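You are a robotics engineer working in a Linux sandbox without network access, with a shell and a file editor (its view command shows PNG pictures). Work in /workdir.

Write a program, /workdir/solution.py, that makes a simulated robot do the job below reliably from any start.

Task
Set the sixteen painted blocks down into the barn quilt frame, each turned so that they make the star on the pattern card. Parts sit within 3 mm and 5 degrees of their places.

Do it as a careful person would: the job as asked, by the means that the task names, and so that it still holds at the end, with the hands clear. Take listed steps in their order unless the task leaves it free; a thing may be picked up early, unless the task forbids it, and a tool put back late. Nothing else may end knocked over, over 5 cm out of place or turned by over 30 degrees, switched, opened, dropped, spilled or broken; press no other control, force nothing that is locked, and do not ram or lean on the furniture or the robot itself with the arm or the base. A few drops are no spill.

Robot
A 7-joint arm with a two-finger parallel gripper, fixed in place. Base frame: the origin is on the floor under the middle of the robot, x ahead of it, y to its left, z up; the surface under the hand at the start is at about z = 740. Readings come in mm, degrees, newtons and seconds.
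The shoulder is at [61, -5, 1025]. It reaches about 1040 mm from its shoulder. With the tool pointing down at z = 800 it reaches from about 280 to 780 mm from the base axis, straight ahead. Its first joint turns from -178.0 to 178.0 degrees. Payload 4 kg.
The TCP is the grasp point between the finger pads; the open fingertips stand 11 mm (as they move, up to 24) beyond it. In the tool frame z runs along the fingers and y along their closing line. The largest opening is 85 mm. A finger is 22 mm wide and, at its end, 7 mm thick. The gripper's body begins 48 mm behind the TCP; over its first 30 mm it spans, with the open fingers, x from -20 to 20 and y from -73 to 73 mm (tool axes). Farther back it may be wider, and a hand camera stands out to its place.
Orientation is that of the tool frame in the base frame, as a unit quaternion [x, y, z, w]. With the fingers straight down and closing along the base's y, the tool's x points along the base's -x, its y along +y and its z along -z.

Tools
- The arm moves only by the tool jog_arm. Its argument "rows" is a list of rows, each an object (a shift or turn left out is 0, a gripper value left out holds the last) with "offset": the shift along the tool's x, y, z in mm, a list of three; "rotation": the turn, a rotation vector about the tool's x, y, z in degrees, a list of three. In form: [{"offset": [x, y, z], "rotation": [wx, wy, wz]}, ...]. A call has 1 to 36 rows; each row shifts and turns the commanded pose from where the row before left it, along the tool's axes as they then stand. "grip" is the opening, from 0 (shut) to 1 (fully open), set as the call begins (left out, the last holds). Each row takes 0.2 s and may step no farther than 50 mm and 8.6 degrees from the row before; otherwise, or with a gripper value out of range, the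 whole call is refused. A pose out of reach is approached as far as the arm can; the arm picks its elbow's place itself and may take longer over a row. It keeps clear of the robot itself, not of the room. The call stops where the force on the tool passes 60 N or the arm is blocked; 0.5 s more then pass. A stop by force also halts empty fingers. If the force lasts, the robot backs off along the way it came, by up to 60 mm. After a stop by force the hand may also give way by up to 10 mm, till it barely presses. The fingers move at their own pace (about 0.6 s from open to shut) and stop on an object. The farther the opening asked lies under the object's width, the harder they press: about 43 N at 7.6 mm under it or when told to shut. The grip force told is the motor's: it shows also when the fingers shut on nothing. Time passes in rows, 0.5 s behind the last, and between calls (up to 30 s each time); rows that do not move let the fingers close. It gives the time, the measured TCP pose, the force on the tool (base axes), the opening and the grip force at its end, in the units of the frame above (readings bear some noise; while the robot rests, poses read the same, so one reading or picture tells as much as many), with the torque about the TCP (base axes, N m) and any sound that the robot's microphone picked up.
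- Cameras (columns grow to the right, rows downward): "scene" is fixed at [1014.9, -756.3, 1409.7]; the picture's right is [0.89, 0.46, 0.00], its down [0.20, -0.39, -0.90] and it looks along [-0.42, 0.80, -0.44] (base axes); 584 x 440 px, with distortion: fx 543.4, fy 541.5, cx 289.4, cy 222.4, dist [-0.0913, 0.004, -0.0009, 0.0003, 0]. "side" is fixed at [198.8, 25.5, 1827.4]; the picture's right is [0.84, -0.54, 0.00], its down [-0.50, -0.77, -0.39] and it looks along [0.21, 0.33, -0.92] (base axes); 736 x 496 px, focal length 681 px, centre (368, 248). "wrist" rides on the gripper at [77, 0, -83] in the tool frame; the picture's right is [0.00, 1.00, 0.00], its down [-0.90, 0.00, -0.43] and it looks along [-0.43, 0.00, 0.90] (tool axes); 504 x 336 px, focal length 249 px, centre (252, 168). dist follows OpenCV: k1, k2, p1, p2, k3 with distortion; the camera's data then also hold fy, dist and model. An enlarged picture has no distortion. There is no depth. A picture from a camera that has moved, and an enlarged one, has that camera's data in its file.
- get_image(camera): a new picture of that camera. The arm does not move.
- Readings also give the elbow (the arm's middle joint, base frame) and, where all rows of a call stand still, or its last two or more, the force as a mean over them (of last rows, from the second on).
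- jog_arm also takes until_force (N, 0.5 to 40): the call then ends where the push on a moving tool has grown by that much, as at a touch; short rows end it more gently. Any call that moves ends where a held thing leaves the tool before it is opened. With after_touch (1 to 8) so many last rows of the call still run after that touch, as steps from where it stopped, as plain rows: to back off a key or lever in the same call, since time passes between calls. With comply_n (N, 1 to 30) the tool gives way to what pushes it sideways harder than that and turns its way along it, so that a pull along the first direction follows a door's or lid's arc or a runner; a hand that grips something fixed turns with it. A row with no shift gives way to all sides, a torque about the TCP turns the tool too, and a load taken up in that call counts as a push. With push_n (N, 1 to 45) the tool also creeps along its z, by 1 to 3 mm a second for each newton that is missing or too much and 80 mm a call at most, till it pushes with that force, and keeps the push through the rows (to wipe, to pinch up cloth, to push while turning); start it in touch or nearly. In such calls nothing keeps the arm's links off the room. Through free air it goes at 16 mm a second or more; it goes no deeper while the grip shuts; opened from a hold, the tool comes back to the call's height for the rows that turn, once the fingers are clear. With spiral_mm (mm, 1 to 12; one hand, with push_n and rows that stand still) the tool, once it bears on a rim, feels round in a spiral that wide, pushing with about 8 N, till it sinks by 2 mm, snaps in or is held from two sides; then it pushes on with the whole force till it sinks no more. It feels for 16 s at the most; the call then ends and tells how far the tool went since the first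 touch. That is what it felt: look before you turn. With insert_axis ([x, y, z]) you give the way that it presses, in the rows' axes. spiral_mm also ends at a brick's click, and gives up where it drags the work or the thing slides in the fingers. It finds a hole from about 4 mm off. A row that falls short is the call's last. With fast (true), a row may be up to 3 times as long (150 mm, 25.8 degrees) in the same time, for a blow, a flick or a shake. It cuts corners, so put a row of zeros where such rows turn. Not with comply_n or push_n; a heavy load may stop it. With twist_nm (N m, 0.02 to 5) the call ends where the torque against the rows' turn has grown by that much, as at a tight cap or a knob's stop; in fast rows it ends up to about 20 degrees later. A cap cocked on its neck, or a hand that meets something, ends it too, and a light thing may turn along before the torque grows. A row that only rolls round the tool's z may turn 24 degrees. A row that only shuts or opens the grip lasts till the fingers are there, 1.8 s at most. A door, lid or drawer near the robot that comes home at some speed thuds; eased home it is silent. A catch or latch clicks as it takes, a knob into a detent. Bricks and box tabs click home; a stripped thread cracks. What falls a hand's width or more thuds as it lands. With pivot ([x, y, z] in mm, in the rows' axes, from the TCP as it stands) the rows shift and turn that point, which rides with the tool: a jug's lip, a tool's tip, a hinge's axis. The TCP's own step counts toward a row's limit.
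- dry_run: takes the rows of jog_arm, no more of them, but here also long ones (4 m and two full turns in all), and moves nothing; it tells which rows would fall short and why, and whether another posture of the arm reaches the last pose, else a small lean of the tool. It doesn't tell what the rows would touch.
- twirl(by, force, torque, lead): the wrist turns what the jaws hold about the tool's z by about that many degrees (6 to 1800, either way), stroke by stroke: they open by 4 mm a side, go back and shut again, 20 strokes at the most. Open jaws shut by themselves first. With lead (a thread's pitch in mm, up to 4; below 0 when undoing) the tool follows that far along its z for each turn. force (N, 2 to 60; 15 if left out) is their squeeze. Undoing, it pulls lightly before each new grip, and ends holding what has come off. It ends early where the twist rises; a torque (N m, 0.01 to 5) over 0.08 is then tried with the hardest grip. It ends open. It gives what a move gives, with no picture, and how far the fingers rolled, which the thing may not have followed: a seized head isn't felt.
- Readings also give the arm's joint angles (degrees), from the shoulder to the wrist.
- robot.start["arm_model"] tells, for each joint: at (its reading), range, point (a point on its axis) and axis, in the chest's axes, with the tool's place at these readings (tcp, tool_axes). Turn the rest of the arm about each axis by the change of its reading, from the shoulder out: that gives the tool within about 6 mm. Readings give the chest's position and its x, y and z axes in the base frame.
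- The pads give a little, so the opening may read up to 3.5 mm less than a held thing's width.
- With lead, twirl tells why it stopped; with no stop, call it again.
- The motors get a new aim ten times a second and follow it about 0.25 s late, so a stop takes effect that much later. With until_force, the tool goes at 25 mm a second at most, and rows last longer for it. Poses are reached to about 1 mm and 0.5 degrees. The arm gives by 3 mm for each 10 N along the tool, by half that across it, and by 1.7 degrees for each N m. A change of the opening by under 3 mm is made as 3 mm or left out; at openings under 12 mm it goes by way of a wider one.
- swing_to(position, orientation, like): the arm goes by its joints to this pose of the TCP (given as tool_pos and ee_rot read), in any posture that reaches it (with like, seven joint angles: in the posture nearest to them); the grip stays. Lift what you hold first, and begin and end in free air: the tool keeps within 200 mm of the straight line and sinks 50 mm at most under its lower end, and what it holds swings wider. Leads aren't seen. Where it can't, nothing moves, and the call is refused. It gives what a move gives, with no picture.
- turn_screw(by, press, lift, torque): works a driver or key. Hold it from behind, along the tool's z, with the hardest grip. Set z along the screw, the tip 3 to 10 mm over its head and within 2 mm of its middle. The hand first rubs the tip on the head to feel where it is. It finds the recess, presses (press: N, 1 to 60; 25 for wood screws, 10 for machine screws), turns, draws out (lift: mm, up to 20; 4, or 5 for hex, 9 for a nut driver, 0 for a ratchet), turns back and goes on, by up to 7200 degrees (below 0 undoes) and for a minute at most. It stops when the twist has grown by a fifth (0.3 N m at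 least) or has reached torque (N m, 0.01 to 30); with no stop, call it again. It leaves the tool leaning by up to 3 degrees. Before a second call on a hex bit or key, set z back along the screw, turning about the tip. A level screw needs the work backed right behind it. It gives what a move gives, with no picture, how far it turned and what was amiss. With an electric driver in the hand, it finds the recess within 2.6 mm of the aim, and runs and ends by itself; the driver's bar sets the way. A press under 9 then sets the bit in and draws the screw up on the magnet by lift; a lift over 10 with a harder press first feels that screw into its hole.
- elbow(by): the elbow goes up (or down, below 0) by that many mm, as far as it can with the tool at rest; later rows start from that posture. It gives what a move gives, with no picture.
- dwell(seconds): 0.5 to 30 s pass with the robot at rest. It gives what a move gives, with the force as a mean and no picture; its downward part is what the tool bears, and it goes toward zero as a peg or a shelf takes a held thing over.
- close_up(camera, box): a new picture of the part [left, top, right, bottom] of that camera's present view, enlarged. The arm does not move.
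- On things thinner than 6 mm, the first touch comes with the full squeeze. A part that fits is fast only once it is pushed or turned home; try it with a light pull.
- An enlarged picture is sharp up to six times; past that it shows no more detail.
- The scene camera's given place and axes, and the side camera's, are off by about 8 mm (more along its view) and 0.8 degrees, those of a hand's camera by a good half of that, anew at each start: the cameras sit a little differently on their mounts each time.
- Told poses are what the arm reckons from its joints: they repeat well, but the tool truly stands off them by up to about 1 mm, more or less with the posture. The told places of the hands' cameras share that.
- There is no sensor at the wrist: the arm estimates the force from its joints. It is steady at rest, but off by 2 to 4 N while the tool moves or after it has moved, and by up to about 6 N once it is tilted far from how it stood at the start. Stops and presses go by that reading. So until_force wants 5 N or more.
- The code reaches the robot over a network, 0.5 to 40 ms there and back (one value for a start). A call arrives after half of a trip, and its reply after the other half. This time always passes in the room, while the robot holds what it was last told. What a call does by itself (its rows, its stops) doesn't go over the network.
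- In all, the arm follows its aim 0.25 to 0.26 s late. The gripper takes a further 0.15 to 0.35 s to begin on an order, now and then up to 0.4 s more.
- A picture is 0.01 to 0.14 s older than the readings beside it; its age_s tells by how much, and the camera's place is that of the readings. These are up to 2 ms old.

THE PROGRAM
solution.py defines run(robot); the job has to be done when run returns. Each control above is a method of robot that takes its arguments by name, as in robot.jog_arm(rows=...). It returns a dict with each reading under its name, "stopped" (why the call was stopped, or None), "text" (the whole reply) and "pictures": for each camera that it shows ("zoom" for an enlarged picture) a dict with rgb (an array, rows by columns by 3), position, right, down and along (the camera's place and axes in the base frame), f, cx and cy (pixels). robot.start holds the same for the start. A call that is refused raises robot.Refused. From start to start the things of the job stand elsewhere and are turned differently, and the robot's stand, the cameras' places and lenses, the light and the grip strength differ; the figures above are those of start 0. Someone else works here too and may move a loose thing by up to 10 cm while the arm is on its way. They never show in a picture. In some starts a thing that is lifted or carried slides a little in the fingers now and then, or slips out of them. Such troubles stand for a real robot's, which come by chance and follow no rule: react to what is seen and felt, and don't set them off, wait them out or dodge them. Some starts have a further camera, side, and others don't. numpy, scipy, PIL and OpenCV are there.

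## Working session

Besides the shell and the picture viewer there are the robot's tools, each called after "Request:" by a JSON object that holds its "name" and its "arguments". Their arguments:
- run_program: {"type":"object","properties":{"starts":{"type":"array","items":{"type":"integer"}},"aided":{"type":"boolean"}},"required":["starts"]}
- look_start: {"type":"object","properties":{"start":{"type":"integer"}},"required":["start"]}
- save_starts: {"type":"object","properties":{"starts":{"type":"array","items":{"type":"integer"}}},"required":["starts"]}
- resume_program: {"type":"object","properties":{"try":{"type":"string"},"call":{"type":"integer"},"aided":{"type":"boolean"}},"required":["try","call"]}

Start 0 reads:
t: 0.0
tool_pos: [492.8, 241.7, 980.7]
ee_rot: [0.0, 1.0, 0.0, 0.0]
ft_force: [0.0, 0.0, 0.0]
wrist_torque: [0.0, 0.0, 0.0]
gripper_width: 85.2
grip_force: 0.1
joint angles: [11.9, 31.3, -28.5, 80.5, 15.1, 72.0, 138.4]
elbow: [272.9, 38.2, 1385.8]
chest position: [0.0, 0.1, 1024.9]
chest axes: [[1.0, -0.0002, 0.0], [0.0002, 1.0, 0.0], [0.0, 0.0, 1.0]]
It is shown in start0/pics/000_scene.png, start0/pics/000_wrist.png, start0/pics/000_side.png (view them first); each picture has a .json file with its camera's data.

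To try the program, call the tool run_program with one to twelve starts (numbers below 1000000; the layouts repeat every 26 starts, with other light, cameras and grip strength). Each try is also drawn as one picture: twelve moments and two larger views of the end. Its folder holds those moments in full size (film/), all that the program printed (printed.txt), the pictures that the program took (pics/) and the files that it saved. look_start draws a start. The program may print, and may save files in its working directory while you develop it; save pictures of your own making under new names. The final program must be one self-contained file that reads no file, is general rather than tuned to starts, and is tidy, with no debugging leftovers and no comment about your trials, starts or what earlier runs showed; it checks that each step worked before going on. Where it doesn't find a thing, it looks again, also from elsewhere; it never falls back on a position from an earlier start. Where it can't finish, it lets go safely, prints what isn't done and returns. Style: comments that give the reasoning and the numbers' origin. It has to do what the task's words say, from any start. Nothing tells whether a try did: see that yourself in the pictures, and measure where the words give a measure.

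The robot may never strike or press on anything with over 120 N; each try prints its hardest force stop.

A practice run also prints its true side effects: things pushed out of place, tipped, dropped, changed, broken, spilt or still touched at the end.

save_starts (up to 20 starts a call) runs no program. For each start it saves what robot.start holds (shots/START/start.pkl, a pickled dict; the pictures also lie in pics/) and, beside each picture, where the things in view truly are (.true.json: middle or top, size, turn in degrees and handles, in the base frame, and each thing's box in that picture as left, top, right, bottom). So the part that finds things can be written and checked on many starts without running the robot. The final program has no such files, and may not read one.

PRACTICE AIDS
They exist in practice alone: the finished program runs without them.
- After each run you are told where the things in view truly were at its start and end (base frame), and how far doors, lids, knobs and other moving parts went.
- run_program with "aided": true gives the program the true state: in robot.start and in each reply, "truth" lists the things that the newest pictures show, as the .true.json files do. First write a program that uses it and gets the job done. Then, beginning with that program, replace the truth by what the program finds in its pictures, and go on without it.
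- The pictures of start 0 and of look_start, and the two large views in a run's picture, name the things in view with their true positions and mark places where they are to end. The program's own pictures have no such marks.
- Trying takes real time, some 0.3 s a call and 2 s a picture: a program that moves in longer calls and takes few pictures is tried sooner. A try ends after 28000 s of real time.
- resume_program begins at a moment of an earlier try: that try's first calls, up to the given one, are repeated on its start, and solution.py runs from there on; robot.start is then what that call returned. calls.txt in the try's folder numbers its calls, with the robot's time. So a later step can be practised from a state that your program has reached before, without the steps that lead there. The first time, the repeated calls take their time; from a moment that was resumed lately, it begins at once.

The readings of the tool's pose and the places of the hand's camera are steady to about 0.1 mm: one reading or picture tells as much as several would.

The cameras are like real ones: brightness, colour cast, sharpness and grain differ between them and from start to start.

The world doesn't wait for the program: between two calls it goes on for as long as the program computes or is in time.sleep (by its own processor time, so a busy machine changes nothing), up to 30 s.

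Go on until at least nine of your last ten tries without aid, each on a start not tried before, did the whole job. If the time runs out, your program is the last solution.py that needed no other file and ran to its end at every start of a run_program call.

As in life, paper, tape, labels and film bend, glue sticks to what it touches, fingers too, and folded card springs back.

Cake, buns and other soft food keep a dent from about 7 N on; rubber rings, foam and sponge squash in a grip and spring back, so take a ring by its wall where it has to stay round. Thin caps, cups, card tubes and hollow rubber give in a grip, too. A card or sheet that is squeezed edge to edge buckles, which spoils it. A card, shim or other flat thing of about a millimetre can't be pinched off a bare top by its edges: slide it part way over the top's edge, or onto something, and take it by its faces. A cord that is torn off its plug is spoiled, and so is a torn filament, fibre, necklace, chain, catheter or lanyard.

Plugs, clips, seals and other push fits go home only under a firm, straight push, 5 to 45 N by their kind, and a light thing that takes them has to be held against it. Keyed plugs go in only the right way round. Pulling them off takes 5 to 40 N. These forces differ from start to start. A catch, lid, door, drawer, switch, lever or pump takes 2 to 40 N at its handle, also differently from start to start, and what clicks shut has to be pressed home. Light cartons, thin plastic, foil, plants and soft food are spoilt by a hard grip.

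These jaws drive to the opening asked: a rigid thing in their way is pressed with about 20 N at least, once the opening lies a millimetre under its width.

```bash
cd /workdir && ls -laR . | head -50 && nproc && free -g && python3 -c "import cv2, numpy, scipy; print(cv2.__version__, numpy.__version__, scipy.__version__)"; for f in start0/pics/*.json; do echo $f; cat $f; echo; done
```

```text
.:
total 16
drwxr-xr-x  4 agent agent 4096 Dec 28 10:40 .
drwxr-xr-x 22 root  root  4096 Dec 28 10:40 ..
drwxr-xr-x  2 agent agent 4096 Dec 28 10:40 pics
drwxr-xr-x  3 agent agent 4096 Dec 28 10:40 start0

./pics:
total 8
drwxr-xr-x 2 agent agent 4096 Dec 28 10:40 .
drwxr-xr-x 4 agent agent 4096 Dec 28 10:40 ..

./start0:
total 12
drwxr-xr-x 3 agent agent 4096 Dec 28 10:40 .
drwxr-xr-x 4 agent agent 4096 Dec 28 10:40 ..
drwxr-xr-x 2 agent agent 4096 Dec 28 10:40 pics

./start0/pics:
total 1164
drwxr-xr-x 2 agent agent   4096 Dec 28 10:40 .
drwxr-xr-x 3 agent agent   4096 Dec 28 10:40 ..
-rw-r--r-- 1 agent agent    271 Jan  1  1970 000_scene.json
-rw-r--r-- 1 agent agent 340039 Jan  1  1970 000_scene.png
-rw-r--r-- 1 agent agent    194 Jan  1  1970 000_side.json
-rw-r--r-- 1 agent agent 536713 Jan  1  1970 000_side.png
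-rw-r--r-- 1 agent agent    194 Jan  1  1970 000_wrist.json
-rw-r--r-- 1 agent agent 286360 Jan  1  1970 000_wrist.png
2
               total        used        free      shared  buff/cache   available
Mem:               3           0           3           0           0           3
Swap:              0           0           0
4.12.0 2.3.5 1.16.1
start0/pics/000_scene.json
{"position": [1014.9, -756.3, 1409.7], "right": [0.8861, 0.4636, 0.0], "down": [0.204, -0.39, -0.8979], "along": [-0.4162, 0.7956, -0.4401], "f": 543.4, "cx": 289.4, "cy": 222.4, "fy": 541.5, "dist": [-0.0913, 0.004, -0.0009, 0.0003, 0], "model": "radial", "age_s": 0.02}
start0/pics/000_side.json
{"position": [198.8, 25.5, 1827.4], "right": [0.8392, -0.5438, 0.0], "down": [-0.4996, -0.771, -0.3949], "along": [0.2147, 0.3314, -0.9187], "f": 681.4, "cx": 368.0, "cy": 248.0, "age_s": 0.032}
start0/pics/000_wrist.json
{"position": [415.5, 242.8, 1063.4], "right": [0.0017, 1.0, 0.0001], "down": [0.9027, -0.0016, 0.4303], "along": [0.4303, -0.0007, -0.9027], "f": 249.0, "cx": 252.0, "cy": 168.0, "age_s": 0.041}
```

View /workdir/start0/pics/000_scene.png

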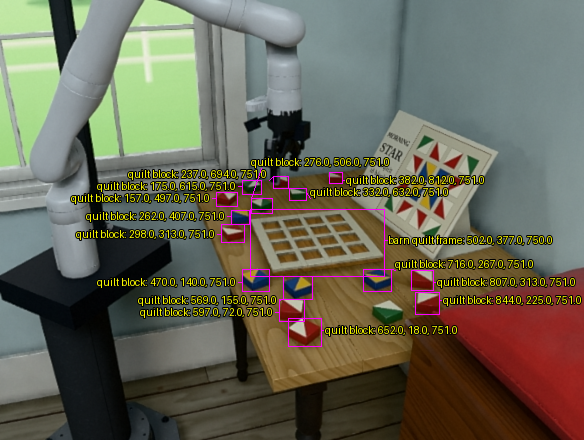

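View /workdir/start0/pics/000_wrist.png

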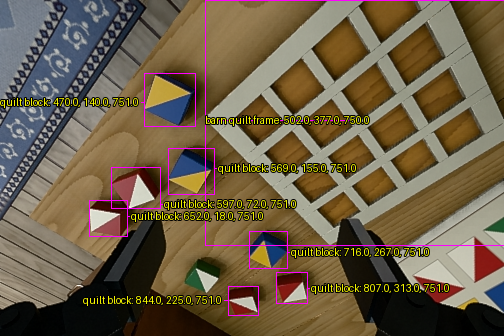

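View /workdir/start0/pics/000_side.png

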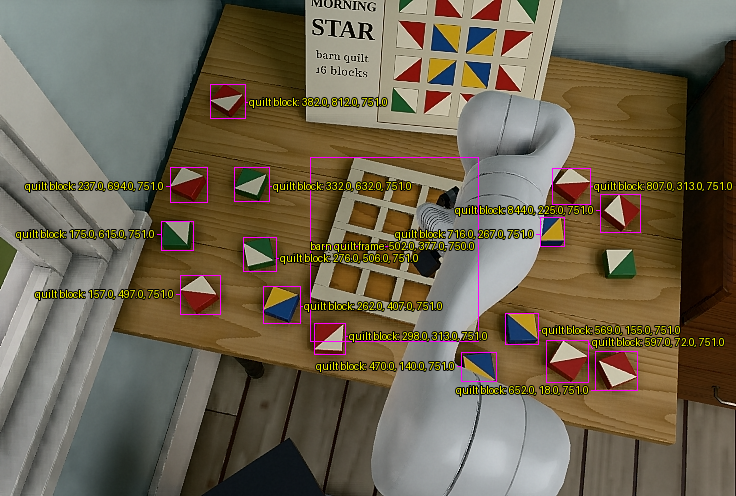

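Request:
{"name": "save_starts", "arguments": {"starts": [0,1,2,3,4,5,6,7,8,9,10,11,12,13,14,15,16,17,18,19]}}

```text
shots/0: start.pkl, pics/000_scene.true.json, pics/000_wrist.true.json, pics/000_side.true.json
shots/1: start.pkl, pics/000_scene.true.json, pics/000_wrist.true.json, pics/000_side.true.json
shots/2: start.pkl, pics/000_scene.true.json, pics/000_wrist.true.json, pics/000_side.true.json
shots/3: start.pkl, pics/000_scene.true.json, pics/000_wrist.true.json, pics/000_side.true.json
shots/4: start.pkl, pics/000_scene.true.json, pics/000_wrist.true.json, pics/000_side.true.json
shots/5: start.pkl, pics/000_scene.true.json, pics/000_wrist.true.json, pics/000_side.true.json
shots/6: start.pkl, pics/000_scene.true.json, pics/000_wrist.true.json, pics/000_side.true.json
shots/7: start.pkl, pics/000_scene.true.json, pics/000_wrist.true.json, pics/000_side.true.json
shots/8: start.pkl, pics/000_scene.true.json, pics/000_wrist.true.json, pics/000_side.true.json
shots/9: start.pkl, pics/000_scene.true.json, pics/000_wrist.true.json, pics/000_side.true.json
shots/10: start.pkl, pics/000_scene.true.json, pics/000_wrist.true.json, pics/000_side.true.json
shots/11: start.pkl, pics/000_scene.true.json, pics/000_wrist.true.json, pics/000_side.true.json
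shots/12: start.pkl, pics/000_scene.true.json, pics/000_wrist.true.json, pics/000_side.true.json
shots/13: start.pkl, pics/000_scene.true.json, pics/000_wrist.true.json, pics/000_side.true.json
shots/14: start.pkl, pics/000_scene.true.json, pics/000_wrist.true.json, pics/000_side.true.json
shots/15: start.pkl, pics/000_scene.true.json, pics/000_wrist.true.json, pics/000_side.true.json
shots/16: start.pkl, pics/000_scene.true.json, pics/000_wrist.true.json, pics/000_side.true.json
shots/17: start.pkl, pics/000_scene.true.json, pics/000_wrist.true.json, pics/000_side.true.json
shots/18: start.pkl, pics/000_scene.true.json, pics/000_wrist.true.json, pics/000_side.true.json
shots/19: start.pkl, pics/000_scene.true.json, pics/000_wrist.true.json, pics/000_side.true.json
```

Request:
{"name": "save_starts", "arguments": {"starts": [20,21,22,23,24,25]}}

```text
shots/20: start.pkl, pics/000_scene.true.json, pics/000_wrist.true.json, pics/000_side.true.json
shots/21: start.pkl, pics/000_scene.true.json, pics/000_wrist.true.json, pics/000_side.true.json
shots/22: start.pkl, pics/000_scene.true.json, pics/000_wrist.true.json, pics/000_side.true.json
shots/23: start.pkl, pics/000_scene.true.json, pics/000_wrist.true.json, pics/000_side.true.json
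shots/24: start.pkl, pics/000_scene.true.json, pics/000_wrist.true.json, pics/000_side.true.json
shots/25: start.pkl, pics/000_scene.true.json, pics/000_wrist.true.json, pics/000_side.true.json
```

```bash
cd /workdir && ls shots/0 shots/0/pics; python3 - <<'E'
import pickle, json
s=pickle.load(open('shots/0/start.pkl','rb'))
for k,v in s.items():
    if k=='pictures':
        for c,p in v.items():
            print(c,{a:(b.shape if a=='rgb' else b) for a,b in p.items()})
    else: print(k,':',v)
print(open('shots/0/pics/000_scene.true.json').read())
E
```

```text
shots/0:
pics
start.pkl

shots/0/pics:
000_scene.json
000_scene.png
000_scene.true.json
000_side.json
000_side.png
000_side.true.json
000_wrist.json
000_wrist.png
000_wrist.true.json
stopped : None
text : t: 0.0
tool_pos: [492.8, 241.7, 980.7]
ee_rot: [0.0, 1.0, 0.0, 0.0]
ft_force: [0.0, 0.0, 0.0]
wrist_torque: [0.0, 0.0, 0.0]
gripper_width: 85.2
grip_force: 0.1
joint angles: [11.9, 31.3, -28.5, 80.5, 15.1, 72.0, 138.4]
elbow: [272.9, 38.2, 1385.8]
chest position: [0.0, 0.1, 1024.9]
chest axes: [[1.0, -0.0002, 0.0], [0.0002, 1.0, 0.0], [0.0, 0.0, 1.0]]
t : 0.0
tool_pos : [492.8, 241.7, 980.7]
ee_rot : [0.0, 1.0, 0.0, 0.0]
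ft_force : [0.0, 0.0, 0.0]
wrist_torque : [0.0, 0.0, 0.0]
gripper_width : 85.2
grip_force : 0.1
joint angles : [11.9, 31.3, -28.5, 80.5, 15.1, 72.0, 138.4]
elbow : [272.9, 38.2, 1385.8]
chest position : [0.0, 0.1, 1024.9]
chest axes : [[1.0, -0.0002, 0.0], [0.0002, 1.0, 0.0], [0.0, 0.0, 1.0]]
scene {'position': array([1014.9, -756.3, 1409.7]), 'right': array([0.8861, 0.4636, 0.    ]), 'down': array([ 0.204 , -0.39  , -0.8979]), 'along': array([-0.4162,  0.7956, -0.4401]), 'f': 543.4, 'cx': 289.4, 'cy': 222.4, 'fy': 541.5, 'dist': array([-0.0913,  0.004 , -0.0009,  0.0003,  0.    ]), 'model': 'radial', 'age_s': 0.02, 'rgb': (440, 584, 3)}
wrist {'position': array([ 415.5,  242.8, 1063.4]), 'right': array([1.7e-03, 1.0e+00, 1.0e-04]), 'down': array([ 0.9027, -0.0016,  0.4303]), 'along': array([ 4.303e-01, -7.000e-04, -9.027e-01]), 'f': 249.0, 'cx': 252.0, 'cy': 168.0, 'age_s': 0.041, 'rgb': (336, 504, 3)}
side {'position': array([ 198.8,   25.5, 1827.4]), 'right': array([ 0.8392, -0.5438,  0.    ]), 'down': array([-0.4996, -0.771 , -0.3949]), 'along': array([ 0.2147,  0.3314, -0.9187]), 'f': 681.4, 'cx': 368.0, 'cy': 248.0, 'age_s': 0.032, 'rgb': (496, 736, 3)}
arm_model : {'at': [11.87, 31.31, -28.49, 80.49, 15.13, 71.99, 138.44], 'range': [[-175.0, 175.0], [-126.0, 126.0], [-175.0, 175.0], [2.0, 145.0], [-175.0, 175.0], [-117.0, 117.0], [-175.0, 175.0]], 'point': [[60.0, 0.0, -128.4], [61.1, -5.3, 0.0], [169.4, 11.0, 179.7], [272.7, 38.4, 361.1], [417.4, 174.8, 298.2], [492.7, 241.7, 265.4], [492.6, 241.8, 97.9]], 'axis': [[0.0, 0.0, 1.0], [-0.2057, 0.9786, 0.0], [-0.5086, -0.1069, -0.8543], [-0.5796, 0.7762, 0.2479], [-0.712, -0.6304, 0.3093], [-0.663, 0.7486, -0.0002], [-0.0001, 0.0002, 1.0]], 'slides': [False, False, False, False, False, False, False], 'tcp': [492.6,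 241.7, -44.1], 'tool_axes': [[-1.0, 0.0005, -0.0001], [0.0005, 1.0, -0.0002], [0.0001, -0.0002, -1.0]]}
{"time_s": 0.0, "things": [{"name": "barn quilt frame", "centre": [502.0, 377.0, 750.0], "size": [276.0, 276.0, 21.0], "yaw": -48.0, "tilt": 0, "foot_top_z": [740.0, 761.0], "box": [250, 209, 384, 276]}, {"name": "quilt block", "centre": [569.0, 155.0, 751.0], "size": [46.0, 46.0, 22.0], "yaw": 149.0, "tilt": 0, "foot_top_z": [740.0, 762.0], "box": [283, 276, 312, 299]}, {"name": "quilt block", "centre": [716.0, 267.0, 751.0], "size": [46.0, 46.0, 22.0], "yaw": 57.0, "tilt": 0, "foot_top_z": [740.0, 762.0], "box": [363, 269, 391, 291]}, {"name": "quilt block", "centre": [262.0, 407.0, 751.0], "size": [46.0, 46.0, 22.0], "yaw": -143.0, "tilt": 0, "foot_top_z": [740.0, 762.0], "box": [231, 210, 249, 224]}, {"name": "quilt block", "centre": [470.0, 140.0, 751.0], "size": [46.0, 46.0, 22.0], "yaw": -27.0, "tilt": 0, "foot_top_z": [740.0, 762.0], "box": [242, 269, 269, 291]}, {"name": "quilt block", "centre": [237.0, 694.0, 751.0], "size": [46.0, 46.0, 22.0], "yaw": -148.0, "tilt": 0, "foot_top_z": [740.0, 762.0], "box": [273, 176, 288, 188]}, {"name": "quilt block", "centre": [298.0, 313.0, 751.0], "size": [46.0, 46.0, 22.0], "yaw": 54.0, "tilt": 0, "foot_top_z": [740.0, 762.0], "box": [221, 224, 244, 242]}, {"name": "quilt block", "centre": [652.0, 18.0, 751.0], "size": [46.0, 46.0, 22.0], "yaw": -13.0, "tilt": 0, "foot_top_z": [740.0, 762.0], "box": [288, 318, 321, 346]}, {"name": "quilt block", "centre": [382.0, 812.0, 751.0], "size": [46.0, 46.0, 22.0], "yaw": 24.0, "tilt": 0, "foot_top_z": [740.0, 762.0], "box": [329, 172, 342, 183]}, {"name": "quilt block", "centre": [807.0, 313.0, 751.0], "size": [46.0, 46.0, 22.0], "yaw": -165.0, "tilt": 0, "foot_top_z": [740.0, 762.0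], "box": [411, 270, 433, 290]}, {"name": "quilt block", "centre": [597.0, 72.0, 751.0], "size": [46.0, 46.0, 22.0], "yaw": -158.0, "tilt": 0, "foot_top_z": [740.0, 762.0], "box": [279, 299, 304, 321]}, {"name": "quilt block", "centre": [844.0, 225.0, 751.0], "size": [46.0, 46.0, 22.0], "yaw": -77.0, "tilt": 0, "foot_top_z": [740.0, 762.0], "box": [415, 292, 439, 314]}, {"name": "quilt block", "centre": [157.0, 497.0, 751.0], "size": [46.0, 46.0, 22.0], "yaw": -176.0, "tilt": 0, "foot_top_z": [740.0, 762.0], "box": [216, 192, 237, 206]}, {"name": "quilt block", "centre": [276.0, 506.0, 751.0], "size": [46.0, 46.0, 22.0], "yaw": -19.0, "tilt": 0, "foot_top_z": [740.0, 762.0], "box": [251, 198, 272, 213]}, {"name": "quilt block", "centre": [175.0, 615.0, 751.0], "size": [46.0, 46.0, 22.0], "yaw": 146.0, "tilt": 0, "foot_top_z": [740.0, 762.0], "box": [242, 180, 261, 194]}, {"name": "quilt block", "centre": [332.0, 632.0, 751.0], "size": [46.0, 46.0, 22.0], "yaw": 38.0, "tilt": 0, "foot_top_z": [740.0, 762.0], "box": [289, 188, 306, 200]}]}
```

```bash
cd /workdir && mkdir -p tmp && python3 - <<'E'
import pickle, json, numpy as np, cv2
ims=[]
for i in range(26):
    s=pickle.load(open(f'shots/{i}/start.pkl','rb'))
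    P=s['pictures']
    th=json.load(open(f'shots/{i}/pics/000_scene.true.json'))['things']
    allt={}
    for c in P:
        for t in json.load(open(f'shots/{i}/pics/000_{c}.true.json'))['things']:
            allt[(t['name'],tuple(t['centre']))]=t
    fr=[t for t in allt.values() if 'frame' in t['name']]
    bl=[t for t in allt.values() if 'block' in t['name']]
    oth=[t['name'] for t in allt.values() if 'block' not in t['name'] and 'frame' not in t['name']]
    r=[np.hypot(*b['centre'][:2]) for b in bl]
    c=np.array([b['centre'][:2] for b in bl]); d=np.linalg.norm(c[:,None]-c[None],axis=2)+np.eye(len(c))*1e3
    print(i,s['tool_pos'],s['ee_rot'],{c:(p['rgb'].shape[:2],round(p['f'])) for c,p in P.items()},[(f['centre'],f['size'],f['yaw']) for f in fr],len(bl),set(tuple(b['size']) for b in bl),oth,round(min(r)),round(max(r)),round(d.min()))
    ims.append(P)
for k in range(0,26,9):
    for c in ['scene','side','wrist']:
        t=[cv2.resize(P[c]['rgb'],(584,420)) if c in P else np.zeros((420,584,3),np.uint8) for P in ims[k:k+9]]
        while len(t)<9:t.append(np.zeros_like(t[0]))
        cv2.imwrite(f'tmp/m_{c}_{k}.png',np.vstack([np.hstack(t[j:j+3]) for j in (0,3,6)])[...,::-1])
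E
```

```text
0 [492.8, 241.7, 980.7] [0.0, 1.0, 0.0, 0.0] {'scene': ((440, 584), 543), 'wrist': ((336, 504), 249), 'side': ((496, 736), 681)} [([502.0, 377.0, 750.0], [276.0, 276.0, 21.0], -48.0)] 15 {(46.0, 46.0, 22.0)} [] 432 897 77
1 [278.1, 318.0, 992.8] [0.0, 1.0, 0.0, 0.0] {'scene': ((440, 584), 517), 'wrist': ((336, 504), 249), 'side': ((496, 736), 681)} [([502.0, 363.0, 750.0], [276.0, 276.0, 21.0], -47.0)] 15 {(46.0, 46.0, 22.0)} [] 436 842 77
2 [477.5, 260.0, 1046.0] [0.001, 1.0, 0.001, 0.001] {'scene': ((440, 584), 458), 'wrist': ((336, 504), 249), 'side': ((496, 736), 681)} [([446.0, 447.0, 750.0], [276.0, 276.0, 21.0], -38.0)] 15 {(46.0, 46.0, 22.0)} [] 429 925 85
3 [209.6, 409.6, 1048.1] [0.0, 1.0, 0.0, 0.0] {'scene': ((440, 584), 494), 'wrist': ((336, 504), 249), 'side': ((496, 736), 536)} [([428.0, 371.0, 750.0], [276.0, 276.0, 21.0], -45.0)] 15 {(46.0, 46.0, 22.0)} [] 378 814 77
4 [14.6, 459.8, 1044.6] [0.001, 1.0, 0.0, 0.0] {'scene': ((440, 584), 492), 'wrist': ((336, 504), 249), 'side': ((496, 736), 562)} [([471.0, 368.0, 750.0], [276.0, 276.0, 21.0], -47.0)] 15 {(46.0, 46.0, 22.0)} [] 412 862 75
5 [429.1, -53.0, 1068.9] [0.0, 1.0, 0.0, 0.0] {'scene': ((440, 584), 481), 'wrist': ((336, 504), 249), 'side': ((496, 736), 487)} [([467.0, 151.0, 750.0], [276.0, 276.0, 21.0], 8.0)] 15 {(46.0, 46.0, 22.0)} [] 280 824 72
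6 [243.0, 407.2, 1023.6] [0.001, 1.0, -0.001, 0.0] {'scene': ((440, 584), 481), 'wrist': ((336, 504), 249), 'side': ((496, 736), 681)} [([457.0, 281.0, 750.0], [276.0, 276.0, 21.0], -43.0)] 15 {(46.0, 46.0, 22.0)} [] 356 865 73
7 [491.9, 177.5, 1040.4] [0.0, 1.0, 0.0, 0.0] {'scene': ((440, 584), 543), 'wrist': ((336, 504), 249), 'side': ((496, 736), 681)} [([453.0, 333.0, 750.0], [276.0, 276.0, 21.0], -45.0)] 15 {(46.0, 46.0, 22.0)} [] 391 830 84
8 [133.0, 423.1, 1063.6] [-0.001, 1.0, 0.0, 0.0] {'scene': ((440, 584), 459), 'wrist': ((336, 504), 249), 'side': ((496, 736), 610)} [([496.0, 391.0, 750.0], [276.0, 276.0, 21.0], -43.0)] 15 {(46.0, 46.0, 22.0)} [] 432 959 89
9 [385.1, 251.1, 1078.9] [0.0, 1.0, 0.0, 0.001] {'scene': ((440, 584), 416), 'wrist': ((336, 504), 249), 'side': ((496, 736), 391)} [([554.0, 270.0, 750.0], [276.0, 276.0, 21.0], -46.0)] 15 {(46.0, 46.0, 22.0)} [] 411 931 77
10 [-21.6, 424.5, 1034.1] [0.001, 1.0, 0.001, 0.0] {'scene': ((440, 584), 450), 'wrist': ((336, 504), 249), 'side': ((496, 736), 482)} [([485.0, 348.0, 750.0], [276.0, 276.0, 21.0], -42.0)] 15 {(46.0, 46.0, 22.0)} [] 405 862 83
11 [157.5, 451.4, 1035.3] [0.0, 1.0, 0.001, 0.0] {'scene': ((440, 584), 502), 'wrist': ((336, 504), 249), 'side': ((496, 736), 577)} [([438.0, 401.0, 750.0], [276.0, 276.0, 21.0], -45.0)] 15 {(46.0, 46.0, 22.0)} [] 379 854 71
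12 [475.0, -186.1, 1079.1] [0.0, 1.0, 0.0, 0.001] {'scene': ((440, 584), 495), 'wrist': ((336, 504), 249), 'side': ((496, 736), 431)} [([515.0, 10.0, 750.0], [276.0, 276.0, 21.0], -90.0)] 15 {(46.0, 46.0, 22.0)} [] 360 826 77
13 [161.2, 430.5, 1065.8] [0.0, 1.0, -0.001, 0.0] {'scene': ((440, 584), 543), 'wrist': ((336, 504), 249), 'side': ((496, 736), 681)} [([410.0, 174.0, 750.0], [276.0, 276.0, 21.0], 86.0)] 15 {(46.0, 46.0, 22.0)} [] 311 777 81
14 [396.3, 233.4, 1090.3] [0.0, 1.0, 0.0, 0.0] {'scene': ((440, 584), 450), 'wrist': ((336, 504), 249), 'side': ((496, 736), 681)} [([571.0, 272.0, 750.0], [276.0, 276.0, 21.0], -47.0)] 15 {(46.0, 46.0, 22.0)} [] 383 976 82
15 [84.2, 452.0, 1024.0] [0.0, 1.0, 0.0, 0.0] {'scene': ((440, 584), 514), 'wrist': ((336, 504), 249), 'side': ((496, 736), 681)} [([481.0, 345.0, 750.0], [276.0, 276.0, 21.0], -47.0)] 15 {(46.0, 46.0, 22.0)} [] 427 870 79
16 [410.6, 98.8, 1090.5] [0.001, 1.0, 0.0, 0.0] {'scene': ((440, 584), 543), 'wrist': ((336, 504), 249), 'side': ((496, 736), 619)} [([428.0, 371.0, 750.0], [276.0, 276.0, 21.0], -45.0)] 15 {(46.0, 46.0, 22.0)} [] 379 869 83
17 [102.8, 448.2, 1016.1] [0.0, 1.0, 0.002, 0.001] {'scene': ((440, 584), 468), 'wrist': ((336, 504), 249), 'side': ((496, 736), 681)} [([445.0, 302.0, 750.0], [276.0, 276.0, 21.0], -45.0)] 15 {(46.0, 46.0, 22.0)} [] 335 792 77
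18 [409.7, 263.0, 1014.3] [0.0, 1.0, 0.0, 0.0] {'scene': ((440, 584), 452), 'wrist': ((336, 504), 249), 'side': ((496, 736), 518)} [([340.0, 511.0, 750.0], [276.0, 276.0, 21.0], 132.0)] 15 {(46.0, 46.0, 22.0)} [] 397 883 80
19 [406.8, 216.3, 1073.4] [-0.002, 1.0, 0.001, 0.001] {'scene': ((440, 584), 473), 'wrist': ((336, 504), 249), 'side': ((496, 736), 425)} [([463.0, 406.0, 750.0], [276.0, 276.0, 21.0], -45.0)] 15 {(46.0, 46.0, 22.0)} [] 428 927 94
20 [443.4, 314.2, 1038.1] [0.0, 1.0, 0.0, 0.0] {'scene': ((440, 584), 476), 'wrist': ((336, 504), 249), 'side': ((496, 736), 582)} [([448.0, 378.0, 750.0], [276.0, 276.0, 21.0], -56.0)] 15 {(46.0, 46.0, 22.0)} [] 381 839 85
21 [359.5, 286.9, 994.6] [0.0, 1.0, 0.0, 0.0] {'scene': ((440, 584), 519), 'wrist': ((336, 504), 249), 'side': ((496, 736), 604)} [([463.0, 336.0, 750.0], [276.0, 276.0, 21.0], -45.0)] 15 {(46.0, 46.0, 22.0)} [] 382 853 78
22 [459.8, 22.3, 1043.0] [0.001, 1.0, 0.0, 0.001] {'scene': ((440, 584), 483), 'wrist': ((336, 504), 249), 'side': ((496, 736), 543)} [([521.0, 306.0, 750.0], [276.0, 276.0, 21.0], -41.0)] 15 {(46.0, 46.0, 22.0)} [] 431 832 78
23 [420.1, 108.0, 983.5] [0.001, 1.0, 0.0, 0.0] {'scene': ((440, 584), 543), 'wrist': ((336, 504), 249), 'side': ((496, 736), 496)} [([568.0, 337.0, 750.0], [276.0, 276.0, 21.0], -132.0)] 15 {(46.0, 46.0, 22.0)} [] 439 890 86
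24 [125.7, 442.0, 1018.8] [-0.001, 1.0, 0.001, 0.001] {'scene': ((440, 584), 520), 'wrist': ((336, 504), 249), 'side': ((496, 736), 681)} [([477.0, 407.0, 750.0], [276.0, 276.0, 21.0], -42.0)] 15 {(46.0, 46.0, 22.0)} [] 431 814 79
25 [41.5, 457.5, 1057.7] [-0.001, 1.0, 0.0, 0.0] {'scene': ((440, 584), 454), 'wrist': ((336, 504), 249), 'side': ((496, 736), 623)} [([415.0, 414.0, 750.0], [276.0, 276.0, 21.0], -45.0)] 15 {(46.0, 46.0, 22.0)} [] 385 876 87
```

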